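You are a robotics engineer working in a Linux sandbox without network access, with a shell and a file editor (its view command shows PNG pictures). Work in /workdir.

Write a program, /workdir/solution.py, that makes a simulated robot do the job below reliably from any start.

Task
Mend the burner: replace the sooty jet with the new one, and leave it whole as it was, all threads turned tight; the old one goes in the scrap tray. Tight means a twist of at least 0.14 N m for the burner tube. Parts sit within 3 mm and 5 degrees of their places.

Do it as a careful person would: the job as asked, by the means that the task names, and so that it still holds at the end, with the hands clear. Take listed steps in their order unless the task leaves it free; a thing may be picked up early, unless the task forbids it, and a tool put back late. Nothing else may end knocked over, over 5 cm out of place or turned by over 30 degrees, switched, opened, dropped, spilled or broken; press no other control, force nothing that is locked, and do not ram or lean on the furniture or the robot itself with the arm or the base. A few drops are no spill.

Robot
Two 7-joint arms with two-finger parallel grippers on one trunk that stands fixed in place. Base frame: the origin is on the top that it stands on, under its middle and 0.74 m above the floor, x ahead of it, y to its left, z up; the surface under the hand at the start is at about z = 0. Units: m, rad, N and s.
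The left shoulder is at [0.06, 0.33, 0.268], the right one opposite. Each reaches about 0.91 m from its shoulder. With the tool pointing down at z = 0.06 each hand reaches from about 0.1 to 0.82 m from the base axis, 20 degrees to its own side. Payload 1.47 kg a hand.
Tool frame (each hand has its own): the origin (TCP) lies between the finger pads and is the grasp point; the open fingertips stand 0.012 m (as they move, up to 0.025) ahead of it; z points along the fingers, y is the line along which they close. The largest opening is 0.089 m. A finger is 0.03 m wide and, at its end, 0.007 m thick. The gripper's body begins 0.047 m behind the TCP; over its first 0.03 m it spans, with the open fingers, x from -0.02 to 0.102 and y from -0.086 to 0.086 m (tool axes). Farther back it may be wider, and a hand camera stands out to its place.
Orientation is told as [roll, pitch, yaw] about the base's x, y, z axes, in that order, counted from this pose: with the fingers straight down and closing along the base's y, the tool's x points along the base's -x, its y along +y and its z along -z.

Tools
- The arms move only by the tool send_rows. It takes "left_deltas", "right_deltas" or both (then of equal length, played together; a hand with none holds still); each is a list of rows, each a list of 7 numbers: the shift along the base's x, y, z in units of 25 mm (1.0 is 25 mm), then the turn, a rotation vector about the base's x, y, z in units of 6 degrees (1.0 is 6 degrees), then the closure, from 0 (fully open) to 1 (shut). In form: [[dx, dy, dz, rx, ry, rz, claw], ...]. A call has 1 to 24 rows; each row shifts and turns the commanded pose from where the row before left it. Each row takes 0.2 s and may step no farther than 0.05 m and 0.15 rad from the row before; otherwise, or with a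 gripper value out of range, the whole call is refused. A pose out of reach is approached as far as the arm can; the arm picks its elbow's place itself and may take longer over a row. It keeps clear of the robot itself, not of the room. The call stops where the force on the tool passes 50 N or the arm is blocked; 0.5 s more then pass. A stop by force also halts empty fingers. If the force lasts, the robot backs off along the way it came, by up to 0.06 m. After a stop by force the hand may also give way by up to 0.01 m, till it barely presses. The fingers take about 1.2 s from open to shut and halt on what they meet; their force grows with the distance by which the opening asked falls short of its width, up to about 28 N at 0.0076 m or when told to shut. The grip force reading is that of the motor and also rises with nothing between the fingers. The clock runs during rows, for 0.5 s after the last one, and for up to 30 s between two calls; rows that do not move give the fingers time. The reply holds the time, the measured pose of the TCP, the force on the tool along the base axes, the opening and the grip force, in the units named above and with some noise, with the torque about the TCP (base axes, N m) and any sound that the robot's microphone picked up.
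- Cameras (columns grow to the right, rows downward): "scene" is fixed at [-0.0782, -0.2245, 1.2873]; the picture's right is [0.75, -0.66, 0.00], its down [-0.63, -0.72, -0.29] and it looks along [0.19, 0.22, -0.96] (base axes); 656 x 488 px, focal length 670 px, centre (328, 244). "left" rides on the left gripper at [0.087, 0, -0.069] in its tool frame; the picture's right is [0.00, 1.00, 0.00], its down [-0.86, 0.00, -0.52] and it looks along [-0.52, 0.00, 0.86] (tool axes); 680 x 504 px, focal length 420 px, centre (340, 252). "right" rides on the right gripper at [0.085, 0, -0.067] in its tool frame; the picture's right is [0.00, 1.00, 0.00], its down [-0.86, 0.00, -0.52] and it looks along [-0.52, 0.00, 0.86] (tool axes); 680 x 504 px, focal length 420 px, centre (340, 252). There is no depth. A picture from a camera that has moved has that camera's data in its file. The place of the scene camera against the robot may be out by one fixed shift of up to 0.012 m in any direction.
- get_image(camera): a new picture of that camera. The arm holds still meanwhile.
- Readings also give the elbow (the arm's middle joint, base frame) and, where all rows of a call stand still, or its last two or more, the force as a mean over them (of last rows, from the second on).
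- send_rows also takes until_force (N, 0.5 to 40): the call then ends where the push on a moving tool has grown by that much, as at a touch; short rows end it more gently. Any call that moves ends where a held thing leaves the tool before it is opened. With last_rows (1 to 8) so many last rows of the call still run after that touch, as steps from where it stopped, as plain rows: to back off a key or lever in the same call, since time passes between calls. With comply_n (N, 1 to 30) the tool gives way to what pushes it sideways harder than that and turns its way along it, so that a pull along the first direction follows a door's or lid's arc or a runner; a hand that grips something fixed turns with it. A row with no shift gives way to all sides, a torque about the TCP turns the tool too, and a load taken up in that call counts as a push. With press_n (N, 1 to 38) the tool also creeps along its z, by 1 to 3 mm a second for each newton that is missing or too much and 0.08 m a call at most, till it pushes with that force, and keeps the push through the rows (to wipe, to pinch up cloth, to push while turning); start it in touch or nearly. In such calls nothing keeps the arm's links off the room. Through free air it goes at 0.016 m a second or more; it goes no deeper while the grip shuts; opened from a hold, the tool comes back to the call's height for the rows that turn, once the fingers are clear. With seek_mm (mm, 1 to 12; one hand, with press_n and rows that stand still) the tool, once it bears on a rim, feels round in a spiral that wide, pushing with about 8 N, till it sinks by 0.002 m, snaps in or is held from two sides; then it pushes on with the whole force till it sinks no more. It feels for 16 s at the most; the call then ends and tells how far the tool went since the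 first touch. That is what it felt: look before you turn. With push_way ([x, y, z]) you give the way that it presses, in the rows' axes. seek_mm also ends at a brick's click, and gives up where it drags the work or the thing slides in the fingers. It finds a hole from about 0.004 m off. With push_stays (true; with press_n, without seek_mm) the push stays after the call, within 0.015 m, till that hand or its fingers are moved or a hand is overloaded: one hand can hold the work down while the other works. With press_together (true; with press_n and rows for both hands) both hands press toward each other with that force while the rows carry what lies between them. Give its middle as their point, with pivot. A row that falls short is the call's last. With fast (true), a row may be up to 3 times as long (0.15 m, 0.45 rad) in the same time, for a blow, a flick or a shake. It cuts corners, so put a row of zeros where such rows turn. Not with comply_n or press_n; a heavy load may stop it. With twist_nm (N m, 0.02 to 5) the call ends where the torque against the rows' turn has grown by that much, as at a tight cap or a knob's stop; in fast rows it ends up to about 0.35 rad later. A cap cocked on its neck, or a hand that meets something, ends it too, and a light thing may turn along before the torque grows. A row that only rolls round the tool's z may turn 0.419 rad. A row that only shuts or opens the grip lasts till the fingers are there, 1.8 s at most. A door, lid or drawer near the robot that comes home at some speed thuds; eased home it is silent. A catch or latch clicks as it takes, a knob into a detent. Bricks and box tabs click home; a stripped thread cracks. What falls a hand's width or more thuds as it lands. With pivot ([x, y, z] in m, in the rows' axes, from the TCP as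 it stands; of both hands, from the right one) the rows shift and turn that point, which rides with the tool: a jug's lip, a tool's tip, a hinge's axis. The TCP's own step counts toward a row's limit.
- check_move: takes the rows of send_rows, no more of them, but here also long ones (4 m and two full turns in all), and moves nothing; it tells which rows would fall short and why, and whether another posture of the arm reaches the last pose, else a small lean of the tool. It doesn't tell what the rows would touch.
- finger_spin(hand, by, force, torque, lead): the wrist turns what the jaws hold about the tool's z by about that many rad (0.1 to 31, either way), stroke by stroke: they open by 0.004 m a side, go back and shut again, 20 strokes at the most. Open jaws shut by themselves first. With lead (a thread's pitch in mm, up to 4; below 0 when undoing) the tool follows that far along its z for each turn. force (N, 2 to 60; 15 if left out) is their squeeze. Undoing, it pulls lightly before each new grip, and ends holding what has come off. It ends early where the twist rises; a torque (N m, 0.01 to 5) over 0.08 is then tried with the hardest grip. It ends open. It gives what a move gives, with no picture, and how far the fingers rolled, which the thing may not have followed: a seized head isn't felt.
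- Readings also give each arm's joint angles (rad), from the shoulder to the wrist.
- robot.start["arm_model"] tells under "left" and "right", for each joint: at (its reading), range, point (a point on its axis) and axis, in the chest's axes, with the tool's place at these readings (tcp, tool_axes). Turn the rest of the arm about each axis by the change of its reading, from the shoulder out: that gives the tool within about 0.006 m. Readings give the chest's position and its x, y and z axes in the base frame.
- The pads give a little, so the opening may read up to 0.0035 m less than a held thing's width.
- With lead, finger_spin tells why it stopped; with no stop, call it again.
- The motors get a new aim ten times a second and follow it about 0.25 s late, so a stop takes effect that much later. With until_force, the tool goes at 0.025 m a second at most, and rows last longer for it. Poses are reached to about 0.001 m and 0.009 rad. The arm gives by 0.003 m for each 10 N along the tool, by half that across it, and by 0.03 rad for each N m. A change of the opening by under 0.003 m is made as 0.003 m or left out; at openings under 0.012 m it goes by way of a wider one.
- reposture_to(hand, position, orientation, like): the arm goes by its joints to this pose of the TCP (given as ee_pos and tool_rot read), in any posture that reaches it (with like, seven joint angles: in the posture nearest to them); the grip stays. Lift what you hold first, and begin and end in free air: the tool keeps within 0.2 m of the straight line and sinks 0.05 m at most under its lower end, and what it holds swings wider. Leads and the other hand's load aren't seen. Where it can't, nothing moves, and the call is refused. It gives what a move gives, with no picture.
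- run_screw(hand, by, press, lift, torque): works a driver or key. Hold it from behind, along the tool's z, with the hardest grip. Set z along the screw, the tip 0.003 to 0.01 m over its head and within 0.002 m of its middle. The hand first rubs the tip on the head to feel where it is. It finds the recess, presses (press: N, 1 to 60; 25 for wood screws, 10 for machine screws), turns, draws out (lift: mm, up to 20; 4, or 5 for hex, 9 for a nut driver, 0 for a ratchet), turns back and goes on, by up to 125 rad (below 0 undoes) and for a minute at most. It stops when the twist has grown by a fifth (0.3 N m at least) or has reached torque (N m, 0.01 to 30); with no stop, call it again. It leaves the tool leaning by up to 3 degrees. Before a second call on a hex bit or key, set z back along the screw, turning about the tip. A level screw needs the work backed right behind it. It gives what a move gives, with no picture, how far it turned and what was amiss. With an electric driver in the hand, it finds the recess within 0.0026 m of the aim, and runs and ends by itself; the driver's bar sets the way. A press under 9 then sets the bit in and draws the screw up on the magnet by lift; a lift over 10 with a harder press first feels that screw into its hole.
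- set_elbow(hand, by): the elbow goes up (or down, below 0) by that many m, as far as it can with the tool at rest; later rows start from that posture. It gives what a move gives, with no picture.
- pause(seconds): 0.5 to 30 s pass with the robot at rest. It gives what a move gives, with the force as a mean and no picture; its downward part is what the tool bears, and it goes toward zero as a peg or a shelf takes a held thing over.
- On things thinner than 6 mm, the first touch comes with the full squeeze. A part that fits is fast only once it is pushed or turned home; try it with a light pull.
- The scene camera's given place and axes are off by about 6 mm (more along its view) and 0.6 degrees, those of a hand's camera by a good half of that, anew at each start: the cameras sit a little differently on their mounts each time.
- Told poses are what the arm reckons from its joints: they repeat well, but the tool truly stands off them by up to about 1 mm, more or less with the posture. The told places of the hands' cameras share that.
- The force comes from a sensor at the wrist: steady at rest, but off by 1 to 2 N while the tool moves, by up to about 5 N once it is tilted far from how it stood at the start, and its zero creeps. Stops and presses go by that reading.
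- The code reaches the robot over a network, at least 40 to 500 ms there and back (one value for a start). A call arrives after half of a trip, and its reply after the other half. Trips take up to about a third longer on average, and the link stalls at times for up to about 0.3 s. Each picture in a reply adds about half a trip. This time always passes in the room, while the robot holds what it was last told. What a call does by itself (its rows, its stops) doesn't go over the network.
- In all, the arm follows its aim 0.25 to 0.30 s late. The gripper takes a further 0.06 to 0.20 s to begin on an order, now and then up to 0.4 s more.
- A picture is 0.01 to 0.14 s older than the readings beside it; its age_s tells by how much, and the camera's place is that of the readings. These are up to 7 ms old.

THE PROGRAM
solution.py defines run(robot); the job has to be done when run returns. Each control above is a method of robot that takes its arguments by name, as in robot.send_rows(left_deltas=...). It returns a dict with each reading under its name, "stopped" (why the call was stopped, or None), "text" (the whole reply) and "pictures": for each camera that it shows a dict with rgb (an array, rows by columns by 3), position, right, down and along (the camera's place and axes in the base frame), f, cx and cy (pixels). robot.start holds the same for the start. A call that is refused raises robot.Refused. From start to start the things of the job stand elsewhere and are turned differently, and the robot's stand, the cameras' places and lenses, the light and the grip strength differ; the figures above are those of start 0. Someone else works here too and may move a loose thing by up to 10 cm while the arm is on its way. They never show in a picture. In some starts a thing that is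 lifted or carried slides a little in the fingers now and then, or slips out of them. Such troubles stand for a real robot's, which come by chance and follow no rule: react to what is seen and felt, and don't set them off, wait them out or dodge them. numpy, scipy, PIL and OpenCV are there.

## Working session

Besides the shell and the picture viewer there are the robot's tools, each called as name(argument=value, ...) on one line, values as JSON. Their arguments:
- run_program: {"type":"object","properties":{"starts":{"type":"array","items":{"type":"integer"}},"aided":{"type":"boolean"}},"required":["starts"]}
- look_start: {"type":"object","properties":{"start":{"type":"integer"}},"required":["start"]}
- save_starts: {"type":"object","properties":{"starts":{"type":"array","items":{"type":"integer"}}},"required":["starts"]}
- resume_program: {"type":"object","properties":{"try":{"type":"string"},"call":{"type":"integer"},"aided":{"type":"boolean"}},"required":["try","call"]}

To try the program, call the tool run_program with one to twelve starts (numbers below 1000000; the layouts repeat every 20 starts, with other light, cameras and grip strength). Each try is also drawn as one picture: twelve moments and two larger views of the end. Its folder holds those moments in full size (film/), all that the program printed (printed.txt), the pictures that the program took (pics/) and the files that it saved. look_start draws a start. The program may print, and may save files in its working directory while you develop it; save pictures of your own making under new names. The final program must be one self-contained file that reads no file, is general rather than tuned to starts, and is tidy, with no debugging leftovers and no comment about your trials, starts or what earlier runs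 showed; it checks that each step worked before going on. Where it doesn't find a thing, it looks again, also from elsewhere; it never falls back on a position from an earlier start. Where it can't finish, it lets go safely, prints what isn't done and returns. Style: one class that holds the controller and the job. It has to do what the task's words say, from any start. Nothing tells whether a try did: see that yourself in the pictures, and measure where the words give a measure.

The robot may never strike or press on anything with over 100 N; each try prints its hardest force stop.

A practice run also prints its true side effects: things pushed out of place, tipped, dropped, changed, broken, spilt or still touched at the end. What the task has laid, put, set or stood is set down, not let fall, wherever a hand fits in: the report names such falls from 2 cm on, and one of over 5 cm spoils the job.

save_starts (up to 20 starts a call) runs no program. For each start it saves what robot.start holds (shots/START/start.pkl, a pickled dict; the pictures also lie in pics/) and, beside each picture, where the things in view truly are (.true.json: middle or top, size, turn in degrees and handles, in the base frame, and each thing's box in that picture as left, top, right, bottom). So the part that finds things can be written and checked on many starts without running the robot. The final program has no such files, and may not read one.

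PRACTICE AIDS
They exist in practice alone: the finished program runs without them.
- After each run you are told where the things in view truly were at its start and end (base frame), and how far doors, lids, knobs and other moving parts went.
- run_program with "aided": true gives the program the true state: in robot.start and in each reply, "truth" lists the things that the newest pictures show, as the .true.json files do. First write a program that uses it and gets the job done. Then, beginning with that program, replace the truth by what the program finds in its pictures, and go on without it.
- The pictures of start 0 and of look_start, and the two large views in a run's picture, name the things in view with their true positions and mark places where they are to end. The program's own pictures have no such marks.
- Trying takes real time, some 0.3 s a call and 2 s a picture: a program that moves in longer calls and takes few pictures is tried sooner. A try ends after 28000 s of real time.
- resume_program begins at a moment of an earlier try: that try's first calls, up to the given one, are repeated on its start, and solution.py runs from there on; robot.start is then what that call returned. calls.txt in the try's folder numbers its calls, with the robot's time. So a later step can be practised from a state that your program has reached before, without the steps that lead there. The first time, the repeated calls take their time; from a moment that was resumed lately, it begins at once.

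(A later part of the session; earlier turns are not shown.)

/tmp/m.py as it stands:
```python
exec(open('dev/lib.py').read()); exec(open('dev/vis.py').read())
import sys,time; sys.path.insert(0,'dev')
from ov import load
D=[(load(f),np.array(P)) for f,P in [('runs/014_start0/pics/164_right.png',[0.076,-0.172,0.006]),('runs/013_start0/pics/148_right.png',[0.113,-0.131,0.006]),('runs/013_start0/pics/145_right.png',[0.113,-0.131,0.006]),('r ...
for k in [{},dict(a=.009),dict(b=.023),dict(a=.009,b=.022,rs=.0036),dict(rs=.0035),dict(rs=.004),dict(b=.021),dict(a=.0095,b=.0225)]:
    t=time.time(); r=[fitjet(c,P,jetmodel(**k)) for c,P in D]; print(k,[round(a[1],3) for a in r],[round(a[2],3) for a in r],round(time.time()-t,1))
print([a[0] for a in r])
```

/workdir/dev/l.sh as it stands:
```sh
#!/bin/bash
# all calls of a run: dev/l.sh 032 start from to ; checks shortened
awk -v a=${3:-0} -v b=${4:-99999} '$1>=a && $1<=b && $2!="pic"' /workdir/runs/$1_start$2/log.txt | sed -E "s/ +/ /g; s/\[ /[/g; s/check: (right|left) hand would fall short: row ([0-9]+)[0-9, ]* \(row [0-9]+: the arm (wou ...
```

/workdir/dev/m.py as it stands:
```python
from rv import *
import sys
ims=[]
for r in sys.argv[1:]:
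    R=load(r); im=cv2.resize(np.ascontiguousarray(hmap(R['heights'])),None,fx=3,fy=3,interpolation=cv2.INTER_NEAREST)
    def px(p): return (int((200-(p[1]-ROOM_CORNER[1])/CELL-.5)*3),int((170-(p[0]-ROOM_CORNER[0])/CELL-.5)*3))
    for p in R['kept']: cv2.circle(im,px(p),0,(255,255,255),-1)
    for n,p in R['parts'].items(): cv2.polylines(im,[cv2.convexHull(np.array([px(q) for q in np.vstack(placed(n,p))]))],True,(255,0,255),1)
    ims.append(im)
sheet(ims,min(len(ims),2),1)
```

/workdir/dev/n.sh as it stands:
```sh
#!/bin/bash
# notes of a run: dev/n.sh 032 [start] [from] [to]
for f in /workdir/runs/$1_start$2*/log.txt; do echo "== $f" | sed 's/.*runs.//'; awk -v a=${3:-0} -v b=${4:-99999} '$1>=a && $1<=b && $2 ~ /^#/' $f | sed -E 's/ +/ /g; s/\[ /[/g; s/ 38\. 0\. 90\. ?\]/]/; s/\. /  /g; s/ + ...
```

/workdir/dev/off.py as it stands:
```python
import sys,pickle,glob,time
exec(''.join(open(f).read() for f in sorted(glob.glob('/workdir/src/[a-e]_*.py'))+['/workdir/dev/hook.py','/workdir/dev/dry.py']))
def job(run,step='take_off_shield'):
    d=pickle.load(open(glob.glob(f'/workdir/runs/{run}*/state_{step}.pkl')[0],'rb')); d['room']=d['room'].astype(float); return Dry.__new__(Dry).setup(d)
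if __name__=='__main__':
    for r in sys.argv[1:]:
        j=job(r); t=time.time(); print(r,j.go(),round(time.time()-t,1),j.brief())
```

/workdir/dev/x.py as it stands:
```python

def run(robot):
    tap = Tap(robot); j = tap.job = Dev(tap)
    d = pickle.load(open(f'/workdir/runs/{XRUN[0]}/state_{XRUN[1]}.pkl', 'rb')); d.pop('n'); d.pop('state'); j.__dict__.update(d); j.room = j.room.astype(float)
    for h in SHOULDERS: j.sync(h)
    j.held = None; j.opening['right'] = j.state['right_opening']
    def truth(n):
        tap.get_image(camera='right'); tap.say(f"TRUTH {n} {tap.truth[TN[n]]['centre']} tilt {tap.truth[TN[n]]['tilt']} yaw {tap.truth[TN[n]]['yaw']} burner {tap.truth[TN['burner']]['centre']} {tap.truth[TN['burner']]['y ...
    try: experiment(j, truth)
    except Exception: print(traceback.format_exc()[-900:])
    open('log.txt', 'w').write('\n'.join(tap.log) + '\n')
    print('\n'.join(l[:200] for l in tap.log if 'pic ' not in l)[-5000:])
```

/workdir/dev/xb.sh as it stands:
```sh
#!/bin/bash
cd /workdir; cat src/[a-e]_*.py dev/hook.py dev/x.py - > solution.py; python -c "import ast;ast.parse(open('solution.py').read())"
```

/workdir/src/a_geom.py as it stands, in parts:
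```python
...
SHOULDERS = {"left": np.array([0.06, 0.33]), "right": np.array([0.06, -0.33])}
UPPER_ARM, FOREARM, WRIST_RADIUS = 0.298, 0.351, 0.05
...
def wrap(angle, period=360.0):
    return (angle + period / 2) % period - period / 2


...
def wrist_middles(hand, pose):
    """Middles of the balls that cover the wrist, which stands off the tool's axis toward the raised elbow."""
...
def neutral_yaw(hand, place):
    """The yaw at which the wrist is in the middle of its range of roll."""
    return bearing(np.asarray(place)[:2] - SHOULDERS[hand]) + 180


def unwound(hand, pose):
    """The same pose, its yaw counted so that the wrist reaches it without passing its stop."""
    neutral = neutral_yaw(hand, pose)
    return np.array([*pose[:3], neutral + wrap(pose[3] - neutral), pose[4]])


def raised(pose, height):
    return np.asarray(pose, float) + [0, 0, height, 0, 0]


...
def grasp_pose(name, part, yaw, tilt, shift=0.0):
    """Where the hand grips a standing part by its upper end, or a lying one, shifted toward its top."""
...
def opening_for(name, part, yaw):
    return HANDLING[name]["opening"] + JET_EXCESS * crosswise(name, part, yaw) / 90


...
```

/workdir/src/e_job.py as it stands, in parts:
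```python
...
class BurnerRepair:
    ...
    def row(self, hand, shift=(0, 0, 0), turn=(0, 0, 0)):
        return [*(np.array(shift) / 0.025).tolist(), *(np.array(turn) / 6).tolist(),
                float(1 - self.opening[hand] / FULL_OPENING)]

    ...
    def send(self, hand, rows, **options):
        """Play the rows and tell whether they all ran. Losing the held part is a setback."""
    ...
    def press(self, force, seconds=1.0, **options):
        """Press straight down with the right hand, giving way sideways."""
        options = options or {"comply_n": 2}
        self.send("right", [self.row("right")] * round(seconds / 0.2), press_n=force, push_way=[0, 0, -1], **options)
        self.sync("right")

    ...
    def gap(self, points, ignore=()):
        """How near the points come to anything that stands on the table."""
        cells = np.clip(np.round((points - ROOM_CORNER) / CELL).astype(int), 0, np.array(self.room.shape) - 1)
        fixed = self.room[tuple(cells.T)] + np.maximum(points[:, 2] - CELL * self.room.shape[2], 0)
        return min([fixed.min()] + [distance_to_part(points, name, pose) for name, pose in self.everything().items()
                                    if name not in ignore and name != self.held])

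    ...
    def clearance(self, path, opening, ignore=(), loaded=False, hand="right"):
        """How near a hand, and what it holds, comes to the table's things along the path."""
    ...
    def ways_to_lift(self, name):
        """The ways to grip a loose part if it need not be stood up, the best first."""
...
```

run_program(starts=[160,161,163,164,165,168,170,172], aided=true)

```text
start 160: the program ran to its end; ended at 475 s after 299 calls; force stops 0; side effects: none; picture: runs/055_start160/film.png
truly, at the start (base frame, m): wind shield middle [0.285, 0.045, 0.109], turned -90.0 degrees; new jet middle [0.113, -0.131, 0.006], turned -45.0 degrees; burner tube middle [0.285, 0.045, 0.104], turned -90.0 degrees; scrap tray top [0.215, 0.205, 0.004], turned -90.0 degrees; burner leaflet middle [0.538, 0.105, 0.133], turned -84.0 degrees; bench burner middle [0.285, 0.045, 0.038], turned -90.0 degrees; small gas can middle [0.265, -0.235, 0.07], turned -90.0 degrees; scrap tray middle [0.215, 0.205, 0.009], turned -90.0 degrees; thumbtack middle [0.195, -0.315, 0.016], turned -90.0 degrees
truly, at the end (base frame, m): wind shield middle [0.282, 0.045, 0.109], turned -89.0 degrees; burner tube middle [0.283, 0.044, 0.104], turned 159.0 degrees; sooty jet middle [0.213, 0.206, 0.019], turned 30.0 degrees; scrap tray top [0.215, 0.205, 0.004], turned -90.0 degrees; bench burner middle [0.283, 0.044, 0.038], turned -91.0 degrees; burner leaflet middle [0.538, 0.105, 0.133], turned -84.0 degrees; scrap tray middle [0.215, 0.205, 0.009], turned -90.0 degrees; small gas can middle [0.265, -0.235, 0.07], turned -90.0 degrees
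Setback: the tray is not where it was.
The burner is mended.
t 475.3

start 161: the program ran to its end; ended at 462 s after 267 calls; force stops 0; side effects: none; picture: runs/055_start161/film.png
truly, at the start (base frame, m): wind shield middle [0.335, 0.045, 0.109], turned -90.0 degrees; new jet middle [0.343, -0.051, 0.006], turned -127.0 degrees; burner tube middle [0.335, 0.045, 0.104], turned -90.0 degrees; scrap tray top [0.265, 0.205, 0.004], turned -90.0 degrees; small gas can middle [0.315, -0.235, 0.07], turned -90.0 degrees; bench burner middle [0.335, 0.045, 0.038], turned -90.0 degrees; burner leaflet middle [0.574, 0.03, 0.133], turned -101.0 degrees; scrap tray middle [0.265, 0.205, 0.009], turned -90.0 degrees
truly, at the end (base frame, m): wind shield middle [0.332, 0.043, 0.109], turned -89.0 degrees; burner tube middle [0.332, 0.043, 0.104], turned 119.0 degrees; sooty jet middle [0.241, 0.208, 0.01], turned 68.0 degrees; scrap tray top [0.265, 0.205, 0.004], turned -90.0 degrees; bench burner middle [0.332, 0.043, 0.038], turned -91.0 degrees; burner leaflet middle [0.574, 0.03, 0.133], turned -101.0 degrees; scrap tray middle [0.265, 0.205, 0.009], turned -90.0 degrees; small gas can middle [0.315, -0.235, 0.07], turned -90.0 degrees
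The burner is mended.
t 461.5

start 163: the program ran to its end; ended at 428 s after 282 calls; force stops 0; side effects: none; picture: runs/055_start163/film.png
truly, at the start (base frame, m): wind shield middle [0.285, 0.045, 0.109], turned -90.0 degrees; new jet middle [0.33, -0.106, 0.006], turned 105.0 degrees; burner tube middle [0.285, 0.045, 0.104], turned -90.0 degrees; scrap tray top [0.215, 0.205, 0.004], turned -90.0 degrees; burner leaflet middle [0.495, 0.092, 0.133], turned -86.0 degrees; bench burner middle [0.285, 0.045, 0.038], turned -90.0 degrees; small gas can middle [0.265, -0.235, 0.07], turned -90.0 degrees; scrap tray middle [0.215, 0.205, 0.009], turned -90.0 degrees; thumbtack middle [0.195, -0.315, 0.016], turned -90.0 degrees
truly, at the end (base frame, m): wind shield middle [0.283, 0.04, 0.109], turned -90.0 degrees; burner tube middle [0.282, 0.039, 0.104], turned 99.0 degrees; sooty jet middle [0.19, 0.214, 0.01], turned -135.0 degrees; scrap tray top [0.215, 0.205, 0.004], turned -90.0 degrees; bench burner middle [0.282, 0.039, 0.038], turned -89.0 degrees; burner leaflet middle [0.495, 0.092, 0.133], turned -86.0 degrees; scrap tray middle [0.215, 0.205, 0.009], turned -90.0 degrees; small gas can middle [0.265, -0.235, 0.07], turned -90.0 degrees
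Setback: the new jet cannot be brought over the burner.
The burner is mended.
t 427.9

start 164: the program ran to its end; ended at 410 s after 260 calls; force stops 0; side effects: none; picture: runs/055_start164/film.png
truly, at the start (base frame, m): wind shield middle [0.285, 0.045, 0.109], turned -90.0 degrees; new jet middle [0.079, -0.051, 0.006], turned -153.0 degrees; burner tube middle [0.285, 0.045, 0.104], turned -90.0 degrees; scrap tray top [0.215, 0.205, 0.004], turned -90.0 degrees; burner leaflet middle [0.53, 0.017, 0.133], turned -85.0 degrees; bench burner middle [0.285, 0.045, 0.038], turned -90.0 degrees; small gas can middle [0.265, -0.235, 0.07], turned -90.0 degrees; scrap tray middle [0.215, 0.205, 0.009], turned -90.0 degrees
truly, at the end (base frame, m): wind shield middle [0.279, 0.045, 0.109], turned 29.0 degrees; burner tube middle [0.28, 0.044, 0.104], turned 164.0 degrees; sooty jet middle [0.196, 0.224, 0.01], turned -165.0 degrees; scrap tray top [0.215, 0.205, 0.004], turned -90.0 degrees; bench burner middle [0.28, 0.044, 0.038], turned -88.0 degrees; burner leaflet middle [0.53, 0.017, 0.133], turned -85.0 degrees; scrap tray middle [0.215, 0.205, 0.009], turned -90.0 degrees; small gas can middle [0.265, -0.235, 0.07], turned -90.0 degrees
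The burner is mended.
t 409.5

start 165: the program ran to its end; ended at 357 s after 251 calls; force stops 0; side effects: none; picture: runs/055_start165/film.png
truly, at the start (base frame, m): wind shield middle [0.335, 0.045, 0.109], turned -90.0 degrees; new jet middle [0.366, -0.157, 0.006], turned 160.0 degrees; burner tube middle [0.335, 0.045, 0.104], turned -90.0 degrees; scrap tray top [0.21, -0.001, 0.004], turned 19.0 degrees; small gas can middle [0.315, -0.235, 0.07], turned -90.0 degrees; refill leaflet middle [0.614, -0.445, 0.133], turned -90.0 degrees; bench burner middle [0.335, 0.045, 0.038], turned -90.0 degrees; burner leaflet middle [0.583, 0.115, 0.133], turned -81.0 degrees; scrap tray middle [0.21, -0.001, 0.009], turned 19.0 degrees
truly, at the end (base frame, m): wind shield middle [0.335, 0.041, 0.109], turned -90.0 degrees; new jet middle [0.334, 0.041, 0.081], turned -65.0 degrees; burner tube middle [0.334, 0.041, 0.104], turned 156.0 degrees; sooty jet middle [0.205, 0.016, 0.01], turned -123.0 degrees; scrap tray top [0.21, -0.001, 0.004], turned 19.0 degrees; bench burner middle [0.334, 0.041, 0.038], turned -88.0 degrees; scrap tray middle [0.21, -0.001, 0.009], turned 19.0 degrees; burner leaflet middle [0.583, 0.115, 0.133], turned -81.0 degrees; small gas can middle [0.315, -0.235, 0.07], turned -90.0 degrees
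The burner is mended.
t 357.3

start 168: the program ran to its end; ended at 473 s after 320 calls; force stops 0; side effects: none; picture: runs/055_start168/film.png
truly, at the start (base frame, m): wind shield middle [0.285, 0.045, 0.109], turned -90.0 degrees; new jet middle [0.239, -0.144, 0.006], turned -164.0 degrees; burner tube middle [0.285, 0.045, 0.104], turned -90.0 degrees; scrap tray top [0.215, 0.205, 0.004], turned -90.0 degrees; burner leaflet middle [0.567, 0.129, 0.133], turned -86.0 degrees; small gas can middle [0.265, -0.235, 0.07], turned -90.0 degrees; scrap tray middle [0.215, 0.205, 0.009], turned -90.0 degrees; bench burner middle [0.285, 0.045, 0.038], turned -90.0 degrees; thumbtack middle [0.195, -0.315, 0.016], turned -90.0 degrees
truly, at the end (base frame, m): wind shield middle [0.281, 0.043, 0.109], turned 154.0 degrees; burner tube middle [0.281, 0.044, 0.104], turned 142.0 degrees; sooty jet middle [0.214, 0.203, 0.019], turned -90.0 degrees; scrap tray top [0.214, 0.205, 0.004], turned -89.0 degrees; bench burner middle [0.281, 0.044, 0.038], turned -88.0 degrees; scrap tray middle [0.214, 0.205, 0.009], turned -89.0 degrees; burner leaflet middle [0.567, 0.129, 0.133], turned -86.0 degrees; small gas can middle [0.265, -0.235, 0.07], turned -90.0 degrees
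Setback: the shield slipped out of the fingers.
The burner is mended.
t 473.3

start 170: the program ran to its end; ended at 365 s after 248 calls; force stops 0; side effects: none; picture: runs/055_start170/film.png
truly, at the start (base frame, m): wind shield middle [0.335, 0.095, 0.109], turned -90.0 degrees; new jet middle [0.387, -0.097, 0.006], turned -118.0 degrees; burner tube middle [0.335, 0.095, 0.104], turned -90.0 degrees; scrap tray top [0.208, 0.05, 0.004], turned -112.0 degrees; small gas can middle [0.315, -0.185, 0.07], turned -90.0 degrees; burner leaflet middle [0.567, 0.07, 0.133], turned -75.0 degrees; bench burner middle [0.335, 0.095, 0.038], turned -90.0 degrees; scrap tray middle [0.208, 0.05, 0.009], turned -112.0 degrees; thumbtack middle [0.245, -0.265, 0.016], turned -90.0 degrees; thumbtack middle [0.245, -0.305, 0.016], turned -90.0 degrees; thumbtack middle [0.245, -0.345, 0.016], turned -90.0 degrees
truly, at the end (base frame, m): wind shield middle [0.332, 0.093, 0.109], turned 30.0 degrees; new jet middle [0.333, 0.092, 0.081], turned -62.0 degrees; burner tube middle [0.333, 0.092, 0.104], turned 147.0 degrees; sooty jet middle [0.195, 0.07, 0.01], turned -117.0 degrees; scrap tray top [0.208, 0.05, 0.004], turned -112.0 degrees; bench burner middle [0.333, 0.092, 0.038], turned -89.0 degrees; burner leaflet middle [0.567, 0.07, 0.133], turned -75.0 degrees; scrap tray middle [0.208, 0.05, 0.009], turned -112.0 degrees; small gas can middle [0.315, -0.185, 0.07], turned -90.0 degrees
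The burner is mended.
t 365.3

start 172: the program ran to its end; ended at 465 s after 232 calls; force stops 0; side effects: none; picture: runs/055_start172/film.png
truly, at the start (base frame, m): wind shield middle [0.335, 0.095, 0.109], turned -90.0 degrees; new jet middle [0.237, 0.054, 0.006], turned 161.0 degrees; burner tube middle [0.335, 0.095, 0.104], turned -90.0 degrees; scrap tray top [0.265, 0.255, 0.004], turned -90.0 degrees; burner leaflet middle [0.523, 0.201, 0.133], turned -94.0 degrees; bench burner middle [0.335, 0.095, 0.038], turned -90.0 degrees; small gas can middle [0.315, -0.185, 0.07], turned -90.0 degrees; scrap tray middle [0.265, 0.255, 0.009], turned -90.0 degrees
truly, at the end (base frame, m): wind shield middle [0.459, -0.07, 0.051], turned -180.0 degrees; new jet middle [0.4, 0.044, 0.006], turned 7.0 degrees; burner tube middle [0.26, -0.099, 0.04], turned 124.0 degrees; sooty jet middle [0.264, 0.279, 0.01], turned 14.0 degrees; scrap tray top [0.265, 0.255, 0.004], turned -90.0 degrees; small gas can middle [0.315, -0.185, 0.07], turned -90.0 degrees; thumbtack middle [0.245, -0.345, 0.016], turned -90.0 degrees; middling adapter nozzle middle [0.245, -0.39, 0.02], turned -90.0 degrees; thumbtack middle [0.245, -0.305, 0.016], turned -90.0 degrees; thick adapter nozzle middle [0.245, -0.43, 0.02], turned -90.0 degrees; thumbtack middle [0.245, -0.265, 0.016], turned -90.0 degrees; refill leaflet middle [0.614, -0.395, 0.133], turned -90.0 degrees; empty lighter middle [0.311, -0.585, 0.007], turned -5.0 degrees; empty lighter middle [0.387, -0.585, 0.007], turned 3.0 degrees; empty lighter middle [0.249, -0.585, 0.007], turned 6.0 degrees
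Setback: the new jet does not stand in its socket.
Setback: neither hand gets at the new jet.
Setback: neither hand gets at the new jet.
Setback: neither hand gets at the new jet.
Setback: neither hand gets at the new jet.
Setback: neither hand gets at the new jet.
Setback: neither hand gets at the new jet.
Setback: neither hand gets at the new jet.
Setback: neither hand gets at the new jet.
Setback: neither hand gets at the new jet.
Setback: neither hand gets at the new jet.
Setback: neither hand gets at the new jet.
Not done: fit the new jet; screw the burner tube on tight; put the wind shield back.
t 464.6
```

```bash
cd /workdir; dev/n.sh 055 172 190 | head -40; W=210 dev/l.sh 055 172 255 300 | grep -v "^ *[0-9.]* x" | sed 's/Tz=[-0-9.]* //' | head -40
```

```text
055_start172/log.txt
 198.0 # confirm tube [259.2 -99.3 40 344.1 90 ] q=0.74 err [-0.8 -0.3 0 ] y124 t0
 198.0 ## scrap_old_jet call 105
 215.6 # confirm burner [335.3 94.5] q=0.85 err [0.3 -0.5 0 ] y-90 t0
 223.8 # confirm burner [335.4 94.6] q=0.72 err [0.4 -0.4 0 ] y-90 t0
 242.3 # confirm tray [263.8 255.1 9 0.1 90 ] q=0.45 err [-1.2 0.1 0 ] y-90 t0
 250.2 # in tray old jet [263.6 280.9 9 103.6 0 ] q=0.89 err [-0.4 1.9 -1 ] y14 t90
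 250.2 ## fit_new_jet call 134
 265.1 # confirm new jet [236.7 54.4 6 56 0 ] q=0.65 err [-0.3 0.4 0 ] y161 t90
 291.5 # confirm new jet [200 100.3 6 -120.5 0 ] q=0.65 err [-0 0.3 0 ] y-15 t90
 301.6 # confirm new jet [199.6 100.4 6 -120.4 0 ] q=0.69 err [-0.4 0.4 0 ] y-15 t90
 314.1 # grip new jet [335.8 94.6 107.6 255.3 89.6] q=0.63 err [-0.2 -0.4 0.6] y75 t0 BEFORE err [-0.2 -0.5 0.5] y75 t0
 314.1 # confirm burner [334.1 96.1] q=0.44 err [0.1 1.1 0 ] y-90 t0
 334.2 # confirm burner [333.8 94.9] q=0.79 err [-0.2 0.9 0 ] y-90 t0
 334.2 # seat new jet [333.9 95.2 89.7 0 90 ] q=0.21 err [-66.1 51.2 83.7] y7 t90
 341.3 # felt None None q=-5.00 
 342.6 #! the new jet does not stand in its socket
 348.4 # seat new jet [334.5 94.9 85.8 0 90 ] q=0.36 err [-65.5 50.9 79.8] y7 t90
 348.4 # askew new jet [324.5 81.5 69 151.3 0 ] q=0.34 err [-75.5 37.5 63 ] y7 t90
 373.3 # peaks new jet [400 45.] 0.62; [310 -355.] 0.28; [570 455.] 0.25; [245 -270.] 0.24;
 384.4 # find new jet [400.6 44.2 6 97 0 ] q=0.90 err [0.6 0.2 0 ] y7 t90
 390.4 #! neither hand gets at the new jet
 397.9 #! neither hand gets at the new jet
 405.2 #! neither hand gets at the new jet
 412.4 #! neither hand gets at the new jet
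 419.6 #! neither hand gets at the new jet
 427.0 #! neither hand gets at the new jet
 434.3 #! neither hand gets at the new jet
 441.4 #! neither hand gets at the new jet
 448.6 #! neither hand gets at the new jet
 455.9 #! neither hand gets at the new jet
 463.2 #! neither hand gets at the new jet
 257.6 r n0 {hand: right, position: (0.33, -0.36, 0.33), like: [-0.1, -0.5, 0.0, 2.25, 0.0, 1.45, 0.0], orientation: [0, 0, -3.141592653589793]} p=[330.2 -360.4 329.7] r=[-0.2 -0.1 -179.8] F=[-0.6, 0.5, -0.1] T
 263.9 r n19 p=[237.7 57.1 64.8] r=[0.1 15.2 -124.3] F=[-0.3, -0.1, 0.3] op=28.1 q=[3 7 58 149 -33 14 36] el=555 
 265.1 r n1 p=[237.7 56.2 66.3] r=[0.1 15.2 -123.7] F=[-0.8, -0.4, 0.5] op=28.1 q=[2 7 60 149 -31 14 34] el=556 
 265.1 # confirm new jet [236.7 54.4 6. 56. 0. ] q=0.65 err [-0.3 0.4 0. ] y161 t90
 267.2 r n1 p=[237.8 55.6 52. ] r=[0.1 15.1 -123.8] F=[-0.7, -0.9, 0.6] op=28.1 q=[9 10 51 148 -42 13 42] el=550 
 269.6 r n5 {until_force: 3.0} p=[238.1 55.9 28.1] r=[0.1 15. -123.8] F=[-0.3, -0.9, 1.0] op=28.1 q=[18 16 40 146 -56 12 54] el=539 touch r5
 270.8 r n1 p=[237.9 56.1 29.2] r=[0.1 15. -123.8] F=[-0.5, -0.6, 0.4] op=28.1 q=[17 15 41 146 -56 12 53] el=540 
 272.5 r n1 p=[237.9 56. 29.1] r=[0.1 15. -123.8] F=[-0.7, -0.7, 0.4] op=14.0 q=[17 15 41 146 -56 12 53] el=540 
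 281.7 r n24 p=[200.7 94.7 54.3] r=[-0.3 14.8 45.2] F=[0.1, 0.4, -0.8] op=13.5 q=[3 59 77 116 -52 74 -119] el=408 
 283.1 r n2 p=[197.6 97.7 55.3] r=[-0.2 14.8 59.8] F=[-0.3, 0.7, -0.4] op=13.5 q=[6 60 78 114 -54 78 -131] el=404 
 284.4 r n1 p=[199.2 98.7 53.7] r=[0.3 15. 59.9] F=[0.0, 0.1, -0.3] op=13.5 q=[6 60 77 113 -54 78 -132] el=403 
 287.6 r n11 {until_force: 2.5} p=[198.6 99. 28.8] r=[0.3 15. 59.9] F=[-0.3, 0.6, 0.4] op=13.5 q=[8 63 75 114 -57 76 -131] el=390 touch r11
 289.1 r n1 p=[198.6 99. 28.8] r=[0.3 15. 59.9] F=[-0.2, 0.4, 0.2] op=27.6 q=[8 63 75 114 -57 76 -131] el=390 
 290.3 r n1 p=[198.8 98.1 66.7] r=[-0.1 14.8 59.7] F=[-0.1, 0.6, -0.3] op=27.6 q=[6 59 79 113 -53 79 -131] el=408 
 291.5 r n1 p=[199.5 99.3 66.7] r=[0.1 15.6 59.8] F=[-0.1, 0.5, -0.3] op=27.6 q=[6 60 79 112 -52 80 -132] el=406 
 291.5 # confirm new jet [200. 100.3 6. -120.5 0. ] q=0.65 err [-0. 0.3 0. ] y-15 t90
 298.6 r n24 p=[197.6 92.6 77.2] r=[0.3 43.2 -105.7] F=[-0.6, -1.8, 0.3] op=27.6 q=[28 19 48 162 16 -40 -22] el=533 
```

View /workdir/runs/055_start172/film.png

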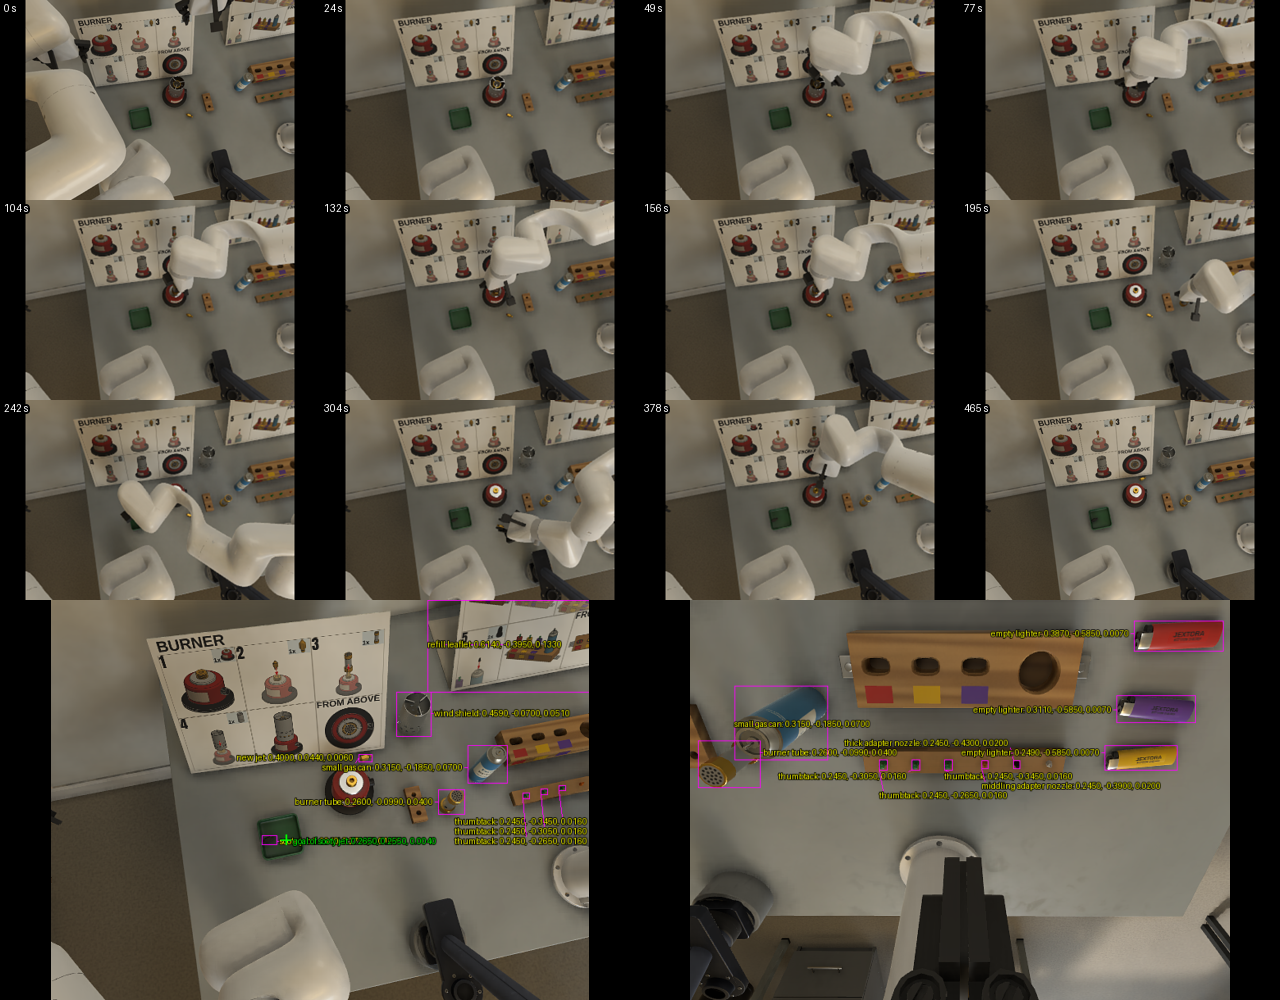

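```bash
cd /workdir; W=230 dev/l.sh 055 172 300 343 | grep -v "^ *[0-9.]* x" | sed 's/Tz=[-0-9.]* //' | head -40; for s in 161 163 165; do t=$(grep "grip new jet" runs/055_start$s/log.txt | tail -1 | awk '{print $1}'); W=230 dev/l.sh 055 $s $t $(python -c "print($t+13)") | sed 's/Tz=[-0-9.]* //'; done
```

```text
 300.4 r n3 p=[196.4 91.8 67.2] r=[0. 45.5 -120.2] F=[-1.0, -1.9, 0.7] op=27.6 q=[44 27 43 158 38 -53 -22] el=512 
 301.6 r n1 p=[194.8 93.4 68.1] r=[0.5 44.8 -120.4] F=[-0.8, -2.6, 0.5] op=27.6 q=[45 26 44 157 41 -52 -23] el=515 
 301.6 # confirm new jet [199.6 100.4 6. -120.4 0. ] q=0.69 err [-0.4 0.4 0. ] y-15 t90
 303.5 r n1 p=[194.8 93. 53.2] r=[0.5 44.8 -120.4] F=[-1.1, -2.1, 1.3] op=27.6 q=[46 30 42 156 39 -55 -23] el=501 
 305.5 r n5 {until_force: 3.0} p=[194.6 92.7 29.3] r=[0.5 44.8 -120.4] F=[-0.9, -2.1, 0.4] op=27.6 q=[48 37 39 155 36 -60 -22] el=477 
 307.4 r n1 p=[194.5 92.7 29.3] r=[0.5 44.8 -120.3] F=[-1.0, -2.2, 0.7] op=13.5 q=[48 37 39 155 36 -60 -22] el=477 
 314.1 r n17 p=[341.7 117.1 116.6] r=[0.1 -45.5 -104.8] F=[-0.5, 0.1, -1.0] op=13.5 q=[73 75 -46 26 25 128 -27] el=307 
 314.1 # grip new jet [335.8 94.6 107.6 255.3 89.6] q=0.63 err [-0.2 -0.4 0.6] y75 t0 BEFORE err [-0.2 -0.5 0.5] y75 t0
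 314.1 # confirm burner [334.1 96.1 38. 0. 90. ] q=0.44 err [0.1 1.1 0. ] y-90 t0
 316.3 r n1 p=[341.2 116.2 115.7] r=[0.2 -46. -104.8] F=[-0.1, -0.1, -1.1] op=13.5 q=[71 77 -43 22 23 129 -25] el=298 
 317.5 r n1 p=[341.2 116.1 115.7] r=[0.2 -46. -104.9] F=[-0.3, -0.2, -1.1] op=13.5 q=[71 77 -43 22 23 129 -25] el=298 
 320.5 r n13 {until_force: 3.0} p=[339.7 116.7 100.1] r=[0. -46. -104.8] F=[-1.9, 1.5, -0.4] op=13.5 q=[74 74 -40 31 21 124 -26] el=310 touch r10
 322.5 r n5 {press_n: 7, comply_n: 2} p=[340. 116. 97.2] r=[0.1 -46.1 -104.8] F=[-2.2, 0.7, 6.4] op=14.0 q=[74 74 -40 32 20 124 -26] el=310 
 324.6 r n5 {press_n: 1, comply_n: 2} p=[339.9 116. 97.3] r=[0.2 -46. -104.9] F=[0.0, 0.3, 0.3] op=14.0 q=[74 74 -41 32 20 124 -26] el=311 
 326.2 r n1 p=[340.9 116. 97. ] r=[0.2 -46. -104.9] F=[-0.3, -0.1, -0.5] op=27.6 q=[74 74 -40 32 20 124 -26] el=310 heard: thud
 327.8 r n2 p=[339.8 114.2 137.5] r=[-0.4 -45.8 -104.4] F=[-0.2, -0.1, -0.6] op=27.6 q=[69 71 -29 26 11 129 -23] el=318 
 329.0 r n1 p=[339.7 114.1 137. ] r=[-0.4 -45.9 -104.4] F=[-0.3, -0.1, -0.5] op=27.6 q=[69 72 -29 26 11 129 -23] el=318 right  row 1 (row 1: the arm is stretched; 0.004 m and 0.0 rad)
 333.0 r n12 p=[333.3 92.6 149.7] r=[-0.1 0.2 -32.8] F=[-0.4, 0.3, -0.1] op=27.6 q=[81 13 -25 116 7 53 -95] el=544 
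 334.2 r n1 p=[335.5 94.8 150.5] r=[-0.1 0.2 -33. ] F=[-0.5, 0.1, 0.2] op=27.6 q=[81 13 -25 116 7 53 -95] el=543 
 334.2 # confirm burner [333.8 94.9 38. 0. 90. ] q=0.79 err [-0.2 0.9 0. ] y-90 t0
 334.2 # seat new jet [333.9 95.2 89.7 0. 90. ] q=0.21 err [-66.1 51.2 83.7] y7 t90
 336.7 r n1 p=[335.2 94.7 150.3] r=[0. -0.3 -33. ] F=[-0.3, 0.0, 0.3] op=0.0 q=[81 13 -25 116 6 53 -94] el=543 
 338.1 r n1 p=[334.5 95.3 136.2] r=[0. -0.3 -33. ] F=[-0.2, 0.0, 0.6] op=0.0 q=[81 14 -25 116 7 51 -95] el=540 
 341.3 r n11 {until_force: 2.5} p=[333.8 95.2 115.2] r=[0. -0.3 -33. ] F=[-0.3, 0.1, -0.2] op=0.0 q=[80 16 -24 118 8 48 -96] el=536 
 341.3 # felt None None q=-5.00 
 342.6 r n1 p=[334. 95.5 145.8] r=[0.1 -0.3 -33. ] F=[0.0, 0.1, 0.1] op=0.0 q=[80 13 -24 116 6 52 -94] el=543 
 342.6 #! the new jet does not stand in its socket
 279.4 r n1 p=[344.4 26.7 114.6] r=[-0.1 -45. 120.3] F=[-0.8, -0.4, 0.4] op=13.7 q=[10 10 25 134 58 50 51] el=548 
 279.4 # grip new jet [332.6 47. 106.2 120.2 89.9] q=0.41 err [-0.4 0. 1.2] y-60 t0 BEFORE err [-0.2 -0.3 1.3] y-60 t0
 279.4 # confirm burner [331. 46. 38. 0. 90.] q=0.48 err [-2. 1. 0.] y-90 t0
 281.1 r n1 p=[344.2 26.6 114.5] r=[-0.1 -45. 120.3] F=[-0.7, -0.4, 0.4] op=13.7 q=[10 10 25 134 58 50 51] el=548 
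 282.2 r n1 p=[344. 24.7 115.4] r=[-0.1 -45. 119.8] F=[-0.5, -0.6, 0.3] op=13.7 q=[10 9 25 134 58 50 51] el=549 
 285.0 r n13 {until_force: 3.0} p=[344. 24.3 100.1] r=[-0.1 -44.9 119.8] F=[-0.9, -0.8, 0.7] op=13.7 q=[10 12 25 134 59 48 49] el=545 touch r10
 286.9 r n5 {press_n: 7, comply_n: 2} p=[344.2 24.5 96.5] r=[-0.1 -45.2 120. ] F=[-1.8, -1.8, 4.8] op=13.7 q=[10 12 25 134 59 48 48] el=544 
 288.8 r n5 {press_n: 1, comply_n: 2} p=[344.1 24.5 96.5] r=[-0.1 -45.1 119.9] F=[-1.3, -1.2, 3.1] op=13.7 q=[10 12 25 134 59 48 48] el=544 
 290.3 r n1 p=[343.8 24.3 95.3] r=[-0.1 -45.1 119.9] F=[-0.7, -0.6, 0.5] op=27.5 q=[10 13 25 134 59 48 48] el=544 
 291.7 r n2 p=[343.6 24.7 135.5] r=[-0.2 -45. 119.9] F=[-0.7, -0.4, 0.2] op=27.5 q=[9 6 25 134 57 53 53] el=554 
 261.4 r n7 p=[292.8 65.3 116.1] r=[0.1 -44.8 -105. ] F=[-0.3, 0.6, -0.1] op=13.6 q=[40 49 36 76 -26 109 4] el=430 
 261.4 # grip new jet [286.9 43.1 107.1 255.1 90. ] q=0.74 err [0.9 0.1 1.1] y75 t1 BEFORE err [0.8 -0.1 0.9] y75 t1
 261.4 # confirm burner [287.4 43.6 38. 0. 90. ] q=0.50 err [0.4 -0.4 0. ] y-90 t0
 262.5 r n1 p=[292.9 64.2 116. ] r=[0. -44.8 -104.9] F=[-0.1, 0.2, -0.2] op=13.6 q=[40 48 36 76 -26 109 4] el=430 
 265.1 r n13 {until_force: 3.0} p=[292.9 64.6 99.8] r=[0. -44.8 -104.9] F=[-0.2, 0.6, -0.2] op=14.0 q=[40 50 36 77 -26 107 4] el=425 touch r10
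 266.7 r n5 {press_n: 7, comply_n: 2} p=[292.8 64.8 98. ] r=[0. -45. -104.9] F=[-1.1, -1.4, 7.4] op=14.0 q=[41 50 35 76 -27 108 4] el=423 
 205.8 r n1 p=[348.4 22.3 116.3] r=[0.2 -45.5 119.7] F=[0.0, -0.3, -0.4] op=13.7 q=[28 9 6 133 60 54 49] el=549 
 205.8 # grip new jet [336.8 42.5 107.8 119.8 90.5] q=0.51 err [0.8 -0.5 0.8] y-60 t1 BEFORE err [0.8 -0.4 0.2] y-60 t1
 205.8 # confirm burner [337.5 42.6 38. 0. 90. ] q=0.48 err [1.5 -1.4 0. ] y-90 t0
 206.8 r n1 p=[348.3 22.3 116.3] r=[0.2 -45.5 119.7] F=[-0.3, -0.3, -0.3] op=13.7 q=[28 9 6 133 60 54 49] el=549 
 207.6 r n1 p=[347.5 23.4 115.3] r=[0.2 -45. 120.3] F=[0.0, -0.4, -0.5] op=13.7 q=[28 9 6 133 59 54 49] el=549 
 210.4 r n13 {until_force: 3.0} p=[347.8 23.8 98.3] r=[0.2 -44.5 120.2] F=[-0.1, -0.3, -0.3] op=13.7 q=[28 12 6 133 61 52 47] el=544 touch r11
 212.0 r n5 {press_n: 7, comply_n: 2} p=[347.9 23.6 96.1] r=[-0.1 -44.8 120.5] F=[-0.6, -0.8, 6.1] op=13.7 q=[28 12 6 133 61 52 47] el=544 
 213.6 r n5 {press_n: 1, comply_n: 2} p=[347.9 23.7 96.2] r=[0.1 -44.6 120.3] F=[-0.3, -0.6, 2.9] op=13.7 q=[28 12 6 133 61 52 47] el=544 
 214.8 r n1 p=[347.8 23.4 95.6] r=[0.1 -44.6 120.3] F=[-0.1, -0.5, -0.4] op=27.6 q=[28 12 6 133 61 52 47] el=544 
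 215.7 r n1 p=[347.3 23.5 135.3] r=[0.1 -44.5 120.3] F=[-0.1, -0.3, -0.5] op=27.6 q=[28 6 6 133 58 55 52] el=553 
 217.9 r n7 p=[335.8 42.9 150.1] r=[0. -0.2 143.5] F=[0.1, -0.2, 0.0] op=27.6 q=[42 4 12 125 -1 50 91] el=556 
 217.9 # confirm burner [337. 43.3 38. 0. 90. ] q=0.85 err [1. -0.7 0. ] y-90 t0
 217.9 # seat new jet [337.1 43.2 88.4 0. 90. ] q=0.60 err [1.1 -0.8 1.4] y-59 t0
```

```bash
cd /workdir/dev; cat > t2.py <<'E'
from off import *
j=job('055_start172','fit_new_jet'); n='new jet'; j.parts[n]=part=np.array([.4006,.0442,.006,97,0])
for w in j.ways_to_lift(n):
    if len(w)>2 and w[2]!=0: continue
    p=grasp_pose(n,part,*w); o=opening_for(n,part,w[0]); s=f'{wrap(w[0]):.0f},{w[1]}: '
    for h in SHOULDERS:
        q=unwound(h,p)
        s+=f'{h[0]} tw{q[3]-neutral_yaw(h,q):.0f} '+' '.join(f'{1000*j.clearance([raised(q,u) for u in (0,.02,.05,.1)],o,ig,hand=h):.0f}' for ig in [(n,),(n,'burner')])+f' w{1000*(j.gap(wrist_middles(h,q))-WRIST_RADIUS):.0f} | '
    print(s)
print((j.heights[96:122,98]*1000).astype(int))
E
python t2.py; python m.py 055_start172; W=150 ./l.sh 055 172 384 391
```

```text
97,0: l tw-43 -32 -32 w45 | r tw-131 -32 -32 w45 | 
-83,0: l tw137 -32 -32 w45 | r tw49 -32 -32 w45 | 
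97,-15: l tw-43 -30 -30 w56 | r tw-131 -30 -30 w56 | 
-83,-15: l tw137 -31 -31 w38 | r tw49 -31 -31 w38 | 
97,15: l tw-43 -31 -31 w38 | r tw-131 -31 -31 w38 | 
-83,15: l tw137 -30 -30 w56 | r tw49 -30 -30 w56 | 
97,30: l tw-43 -31 -31 w52 | r tw-131 -31 -31 w52 | 
-83,30: l tw137 -30 -30 w63 | r tw49 -30 -30 w59 | 
97,45: l tw-44 -33 -33 w48 | r tw-131 -33 -33 w48 | 
-83,45: l tw137 -28 -28 w41 | r tw50 -28 -28 w25 | 
97,-30: l tw-43 -30 -30 w63 | r tw-131 -30 -30 w59 | 
-83,-30: l tw137 -31 -31 w52 | r tw49 -31 -31 w52 | 
-173,0: l tw47 -63 -63 w45 | r tw-41 -63 -63 w45 | 
7,0: l tw-133 -9 -9 w45 | r tw139 -9 -9 w45 | 
-173,-15: l tw47 -78 -78 w-9 | r tw-41 -78 -78 w-9 | 
7,-15: l tw-133 -10 -10 w83 | r tw139 -10 -10 w83 | 
-173,15: l tw47 -43 -43 w83 | r tw-41 -43 -43 w83 | 
7,15: l tw-133 -16 -16 w-9 | r tw139 -16 -16 w-9 | 
-173,30: l tw47 -15 -15 w106 | r tw-41 -15 -15 w104 | 
7,30: l tw-133 -62 -62 w-62 | r tw139 -62 -62 w-62 | 
-173,45: l tw47 -15 -3 w97 | r tw-41 -15 -3 w87 | 
7,45: l tw-134 -84 -84 w-84 | r tw140 -83 -83 w-83 | 
-173,-30: l tw47 -88 -88 w-62 | r tw-41 -88 -88 w-62 | 
7,-30: l tw-133 -17 -10 w106 | r tw139 -17 -10 w104 | 
[  0   0   0   0   0   0   0  10  25  30  60  75  90 100 115 130 140 150 145 150 160 170 175 185 190 205]
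 384.4 r n21 p=[392.8 41.1 121.2] r=[0.1 29.8 -149.6] F=[-1.3, -1.8, 1.2] Tz=0.07 op=0.0 q=[134 32 -77 139 65 15 -25] el=511 
 384.4 # find new jet [400.6 44.2 6. 97. 0. ] q=0.90 err [0.6 0.2 0. ] y7 t90
 390.4 r n18 p=[329.8 -360.2 329.7] r=[0. 0.1 -180. ] F=[-0.3, 0.2, 0.2] Tz=0.02 op=0.0 q=[137 46 -157 134 17 89 -26] el=506 
 390.4 #! neither hand gets at the new jet
```

View /workdir/dev/a.png

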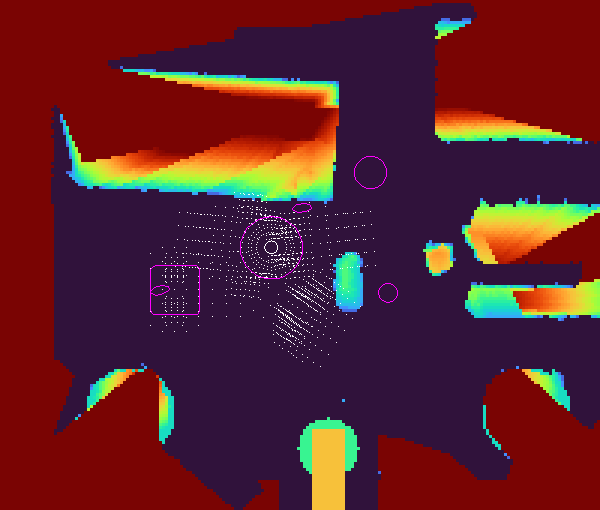

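```bash
cd /workdir; awk '$2>=313 && $2<=328' runs/055_start172/calls.txt; dev/xb.sh <<'E'
XRUN=('055_start172','fit_new_jet')
def experiment(j, truth):
    j.opening['right']=0.0
    truth('new jet')
    j.press(7); truth('new jet')
    j.press(1); truth('new jet')
    j.opening['right']=0.028; j.send('right',[j.row('right')]); truth('new jet')
E

```

```text
165 314.1 s send_rows
166 314.6 s get_image
167 316.3 s send_rows
168 317.5 s send_rows
169 320.5 s send_rows
170 322.5 s send_rows
171 324.6 s send_rows
172 326.2 s send_rows
173 327.8 s send_rows
```

resume_program(try="055_start172", call=169, aided=true)

```text
start 172: the program ran to its end; ended at 329 s after 7 calls; force stops 0; side effects: none; picture: runs/056_start172/film.png
truly, at the start (base frame, m): wind shield middle [0.335, 0.095, 0.109], turned -90.0 degrees; new jet middle [0.237, 0.054, 0.006], turned 161.0 degrees; burner tube middle [0.335, 0.095, 0.104], turned -90.0 degrees; scrap tray top [0.265, 0.255, 0.004], turned -90.0 degrees; burner leaflet middle [0.523, 0.201, 0.133], turned -94.0 degrees; bench burner middle [0.335, 0.095, 0.038], turned -90.0 degrees; small gas can middle [0.315, -0.185, 0.07], turned -90.0 degrees; scrap tray middle [0.265, 0.255, 0.009], turned -90.0 degrees
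truly, at the end (base frame, m): wind shield middle [0.459, -0.07, 0.051], turned -180.0 degrees; burner tube middle [0.26, -0.099, 0.04], turned 124.0 degrees; sooty jet middle [0.264, 0.279, 0.01], turned 14.0 degrees; scrap tray top [0.265, 0.255, 0.004], turned -90.0 degrees; bench burner middle [0.334, 0.094, 0.038], turned -90.0 degrees; scrap tray middle [0.265, 0.255, 0.009], turned -90.0 degrees; burner leaflet middle [0.523, 0.201, 0.133], turned -94.0 degrees; small gas can middle [0.315, -0.185, 0.07], turned -90.0 degrees; thumbtack middle [0.245, -0.305, 0.016], turned -90.0 degrees
   0.0 TRUTH new jet [0.335, 0.093, 0.091] tilt 2 yaw 75.0 burner [0.334, 0.095, 0.038] -90.0
 323.2 r n5 {'press_n': 7, 'comply_n': 2} p=[339.8 116.6  97. ] r=[   0.1  -46.1 -104.8] F=[-2.2, 0.6, 7.3] Tz=-0.01 op=14.0 q=[ 74  74 -40  31  20 124 -26] el=309 
 323.2 TRUTH new jet [0.334, 0.094, 0.088] tilt 3 yaw 76.0 burner [0.334, 0.094, 0.038] -90.0
 325.9 r n5 {'press_n': 1, 'comply_n': 2} p=[340.  116.5  97. ] r=[  -0.2  -46.1 -104.6] F=[-2.7, 0.7, 1.7] Tz=-0.02 op=14.0 q=[ 73  74 -40  31  21 124 -26] el=308 
 325.9 TRUTH new jet [0.334, 0.094, 0.088] tilt 3 yaw 76.0 burner [0.334, 0.094, 0.038] -90.0
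 328.2 r n1  p=[341.3 116.   96. ] r=[  -0.3  -46.1 -104.6] F=[-0.1, -0.2, -0.6] Tz=0.02 op=27.6 q=[ 73  75 -40  30  21 124 -26] el=307 
 328.2 TRUTH new jet [0.363, 0.012, 0.006] tilt 90 yaw 28.0 burner [0.334, 0.094, 0.038] -90.0
```

```bash
cd /workdir; dev/xb.sh <<'E'
XRUN=('055_start172','fit_new_jet')
def experiment(j, truth):
    j.opening['right']=0.0
    for f in (5,7,9,11,14):
        j.press(f); truth('new jet')
    j.press(1); truth('new jet')
    j.opening['right']=0.028; j.send('right',[j.row('right')]); truth('new jet')
    j.robot.log=[l.split(' q=[')[0]+(' HEARD '+l.split('heard')[1] if 'heard' in l else '') for l in j.robot.log]
E

```

```text
(no output)
```

resume_program(try="055_start172", call=169, aided=true)

```text
start 172: the program ran to its end; ended at 340 s after 14 calls; force stops 0; side effects: none; picture: runs/057_start172/film.png
truly, at the start (base frame, m): wind shield middle [0.335, 0.095, 0.109], turned -90.0 degrees; new jet middle [0.237, 0.054, 0.006], turned 161.0 degrees; burner tube middle [0.335, 0.095, 0.104], turned -90.0 degrees; scrap tray top [0.265, 0.255, 0.004], turned -90.0 degrees; burner leaflet middle [0.523, 0.201, 0.133], turned -94.0 degrees; bench burner middle [0.335, 0.095, 0.038], turned -90.0 degrees; small gas can middle [0.315, -0.185, 0.07], turned -90.0 degrees; scrap tray middle [0.265, 0.255, 0.009], turned -90.0 degrees
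truly, at the end (base frame, m): wind shield middle [0.459, -0.07, 0.051], turned -180.0 degrees; new jet middle [0.334, 0.093, 0.087], turned 76.0 degrees; burner tube middle [0.26, -0.099, 0.04], turned 124.0 degrees; sooty jet middle [0.264, 0.279, 0.01], turned 14.0 degrees; scrap tray top [0.265, 0.255, 0.004], turned -90.0 degrees; bench burner middle [0.334, 0.094, 0.038], turned -90.0 degrees; scrap tray middle [0.265, 0.255, 0.009], turned -90.0 degrees; burner leaflet middle [0.523, 0.201, 0.133], turned -94.0 degrees; small gas can middle [0.315, -0.185, 0.07], turned -90.0 degrees
 322.5 r n5 {'press_n': 5, 'comply_n': 2} p=[339.9 116.2  97.5] r=[   0.1  -46.1 -104.8] F=[-2.2, 1.0, 3.8] Tz=-0.02 op=14.0
 322.5 TRUTH new jet [0.334, 0.093, 0.088] tilt 3 yaw 76.0 burner [0.334, 0.094, 0.038] -90.0
 325.3 r n5 {'press_n': 7, 'comply_n': 2} p=[339.7 116.2  97.1] r=[   0.3  -46.1 -104.9] F=[-0.7, 1.2, 6.0] Tz=0.01 op=14.0
 325.3 TRUTH new jet [0.334, 0.093, 0.088] tilt 3 yaw 76.0 burner [0.334, 0.094, 0.038] -90.0
 328.0 r n5 {'press_n': 9, 'comply_n': 2} p=[339.9 116.2  96.9] r=[   0.3  -46.1 -104.9] F=[-0.7, 0.8, 8.2] Tz=0.01 op=14.0
 328.0 TRUTH new jet [0.334, 0.093, 0.088] tilt 3 yaw 76.0 burner [0.334, 0.094, 0.038] -90.0
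 330.8 r n5 {'press_n': 11, 'comply_n': 2} p=[339.9 116.2  96.8] r=[   0.3  -46.1 -104.9] F=[-0.8, 0.7, 10.2] Tz=0.01 op=14.0
 330.8 TRUTH new jet [0.334, 0.093, 0.087] tilt 3 yaw 76.0 burner [0.334, 0.094, 0.038] -90.0
 333.6 r n5 {'press_n': 14, 'comply_n': 2} p=[339.9 116.3  96.7] r=[   0.3  -46.1 -104.9] F=[-0.9, 1.1, 13.7] Tz=0.01 op=14.0
 333.6 TRUTH new jet [0.334, 0.094, 0.087] tilt 3 yaw 76.0 burner [0.334, 0.094, 0.038] -90.0
 336.5 r n5 {'press_n': 1, 'comply_n': 2} p=[339.9 116.1  96.9] r=[   0.1  -45.5 -104.9] F=[-0.9, -0.3, 0.5] Tz=0.0 op=14.0
 336.5 TRUTH new jet [0.334, 0.093, 0.087] tilt 3 yaw 76.0 burner [0.334, 0.094, 0.038] -90.0
 338.9 r n1  p=[339.9 116.1  96.9] r=[   0.1  -45.6 -104.8] F=[-0.2, -0.3, -0.3] Tz=0.03 op=27.6
 338.9 TRUTH new jet [0.334, 0.093, 0.087] tilt 3 yaw 76.0 burner [0.334, 0.094, 0.038] -90.0
```

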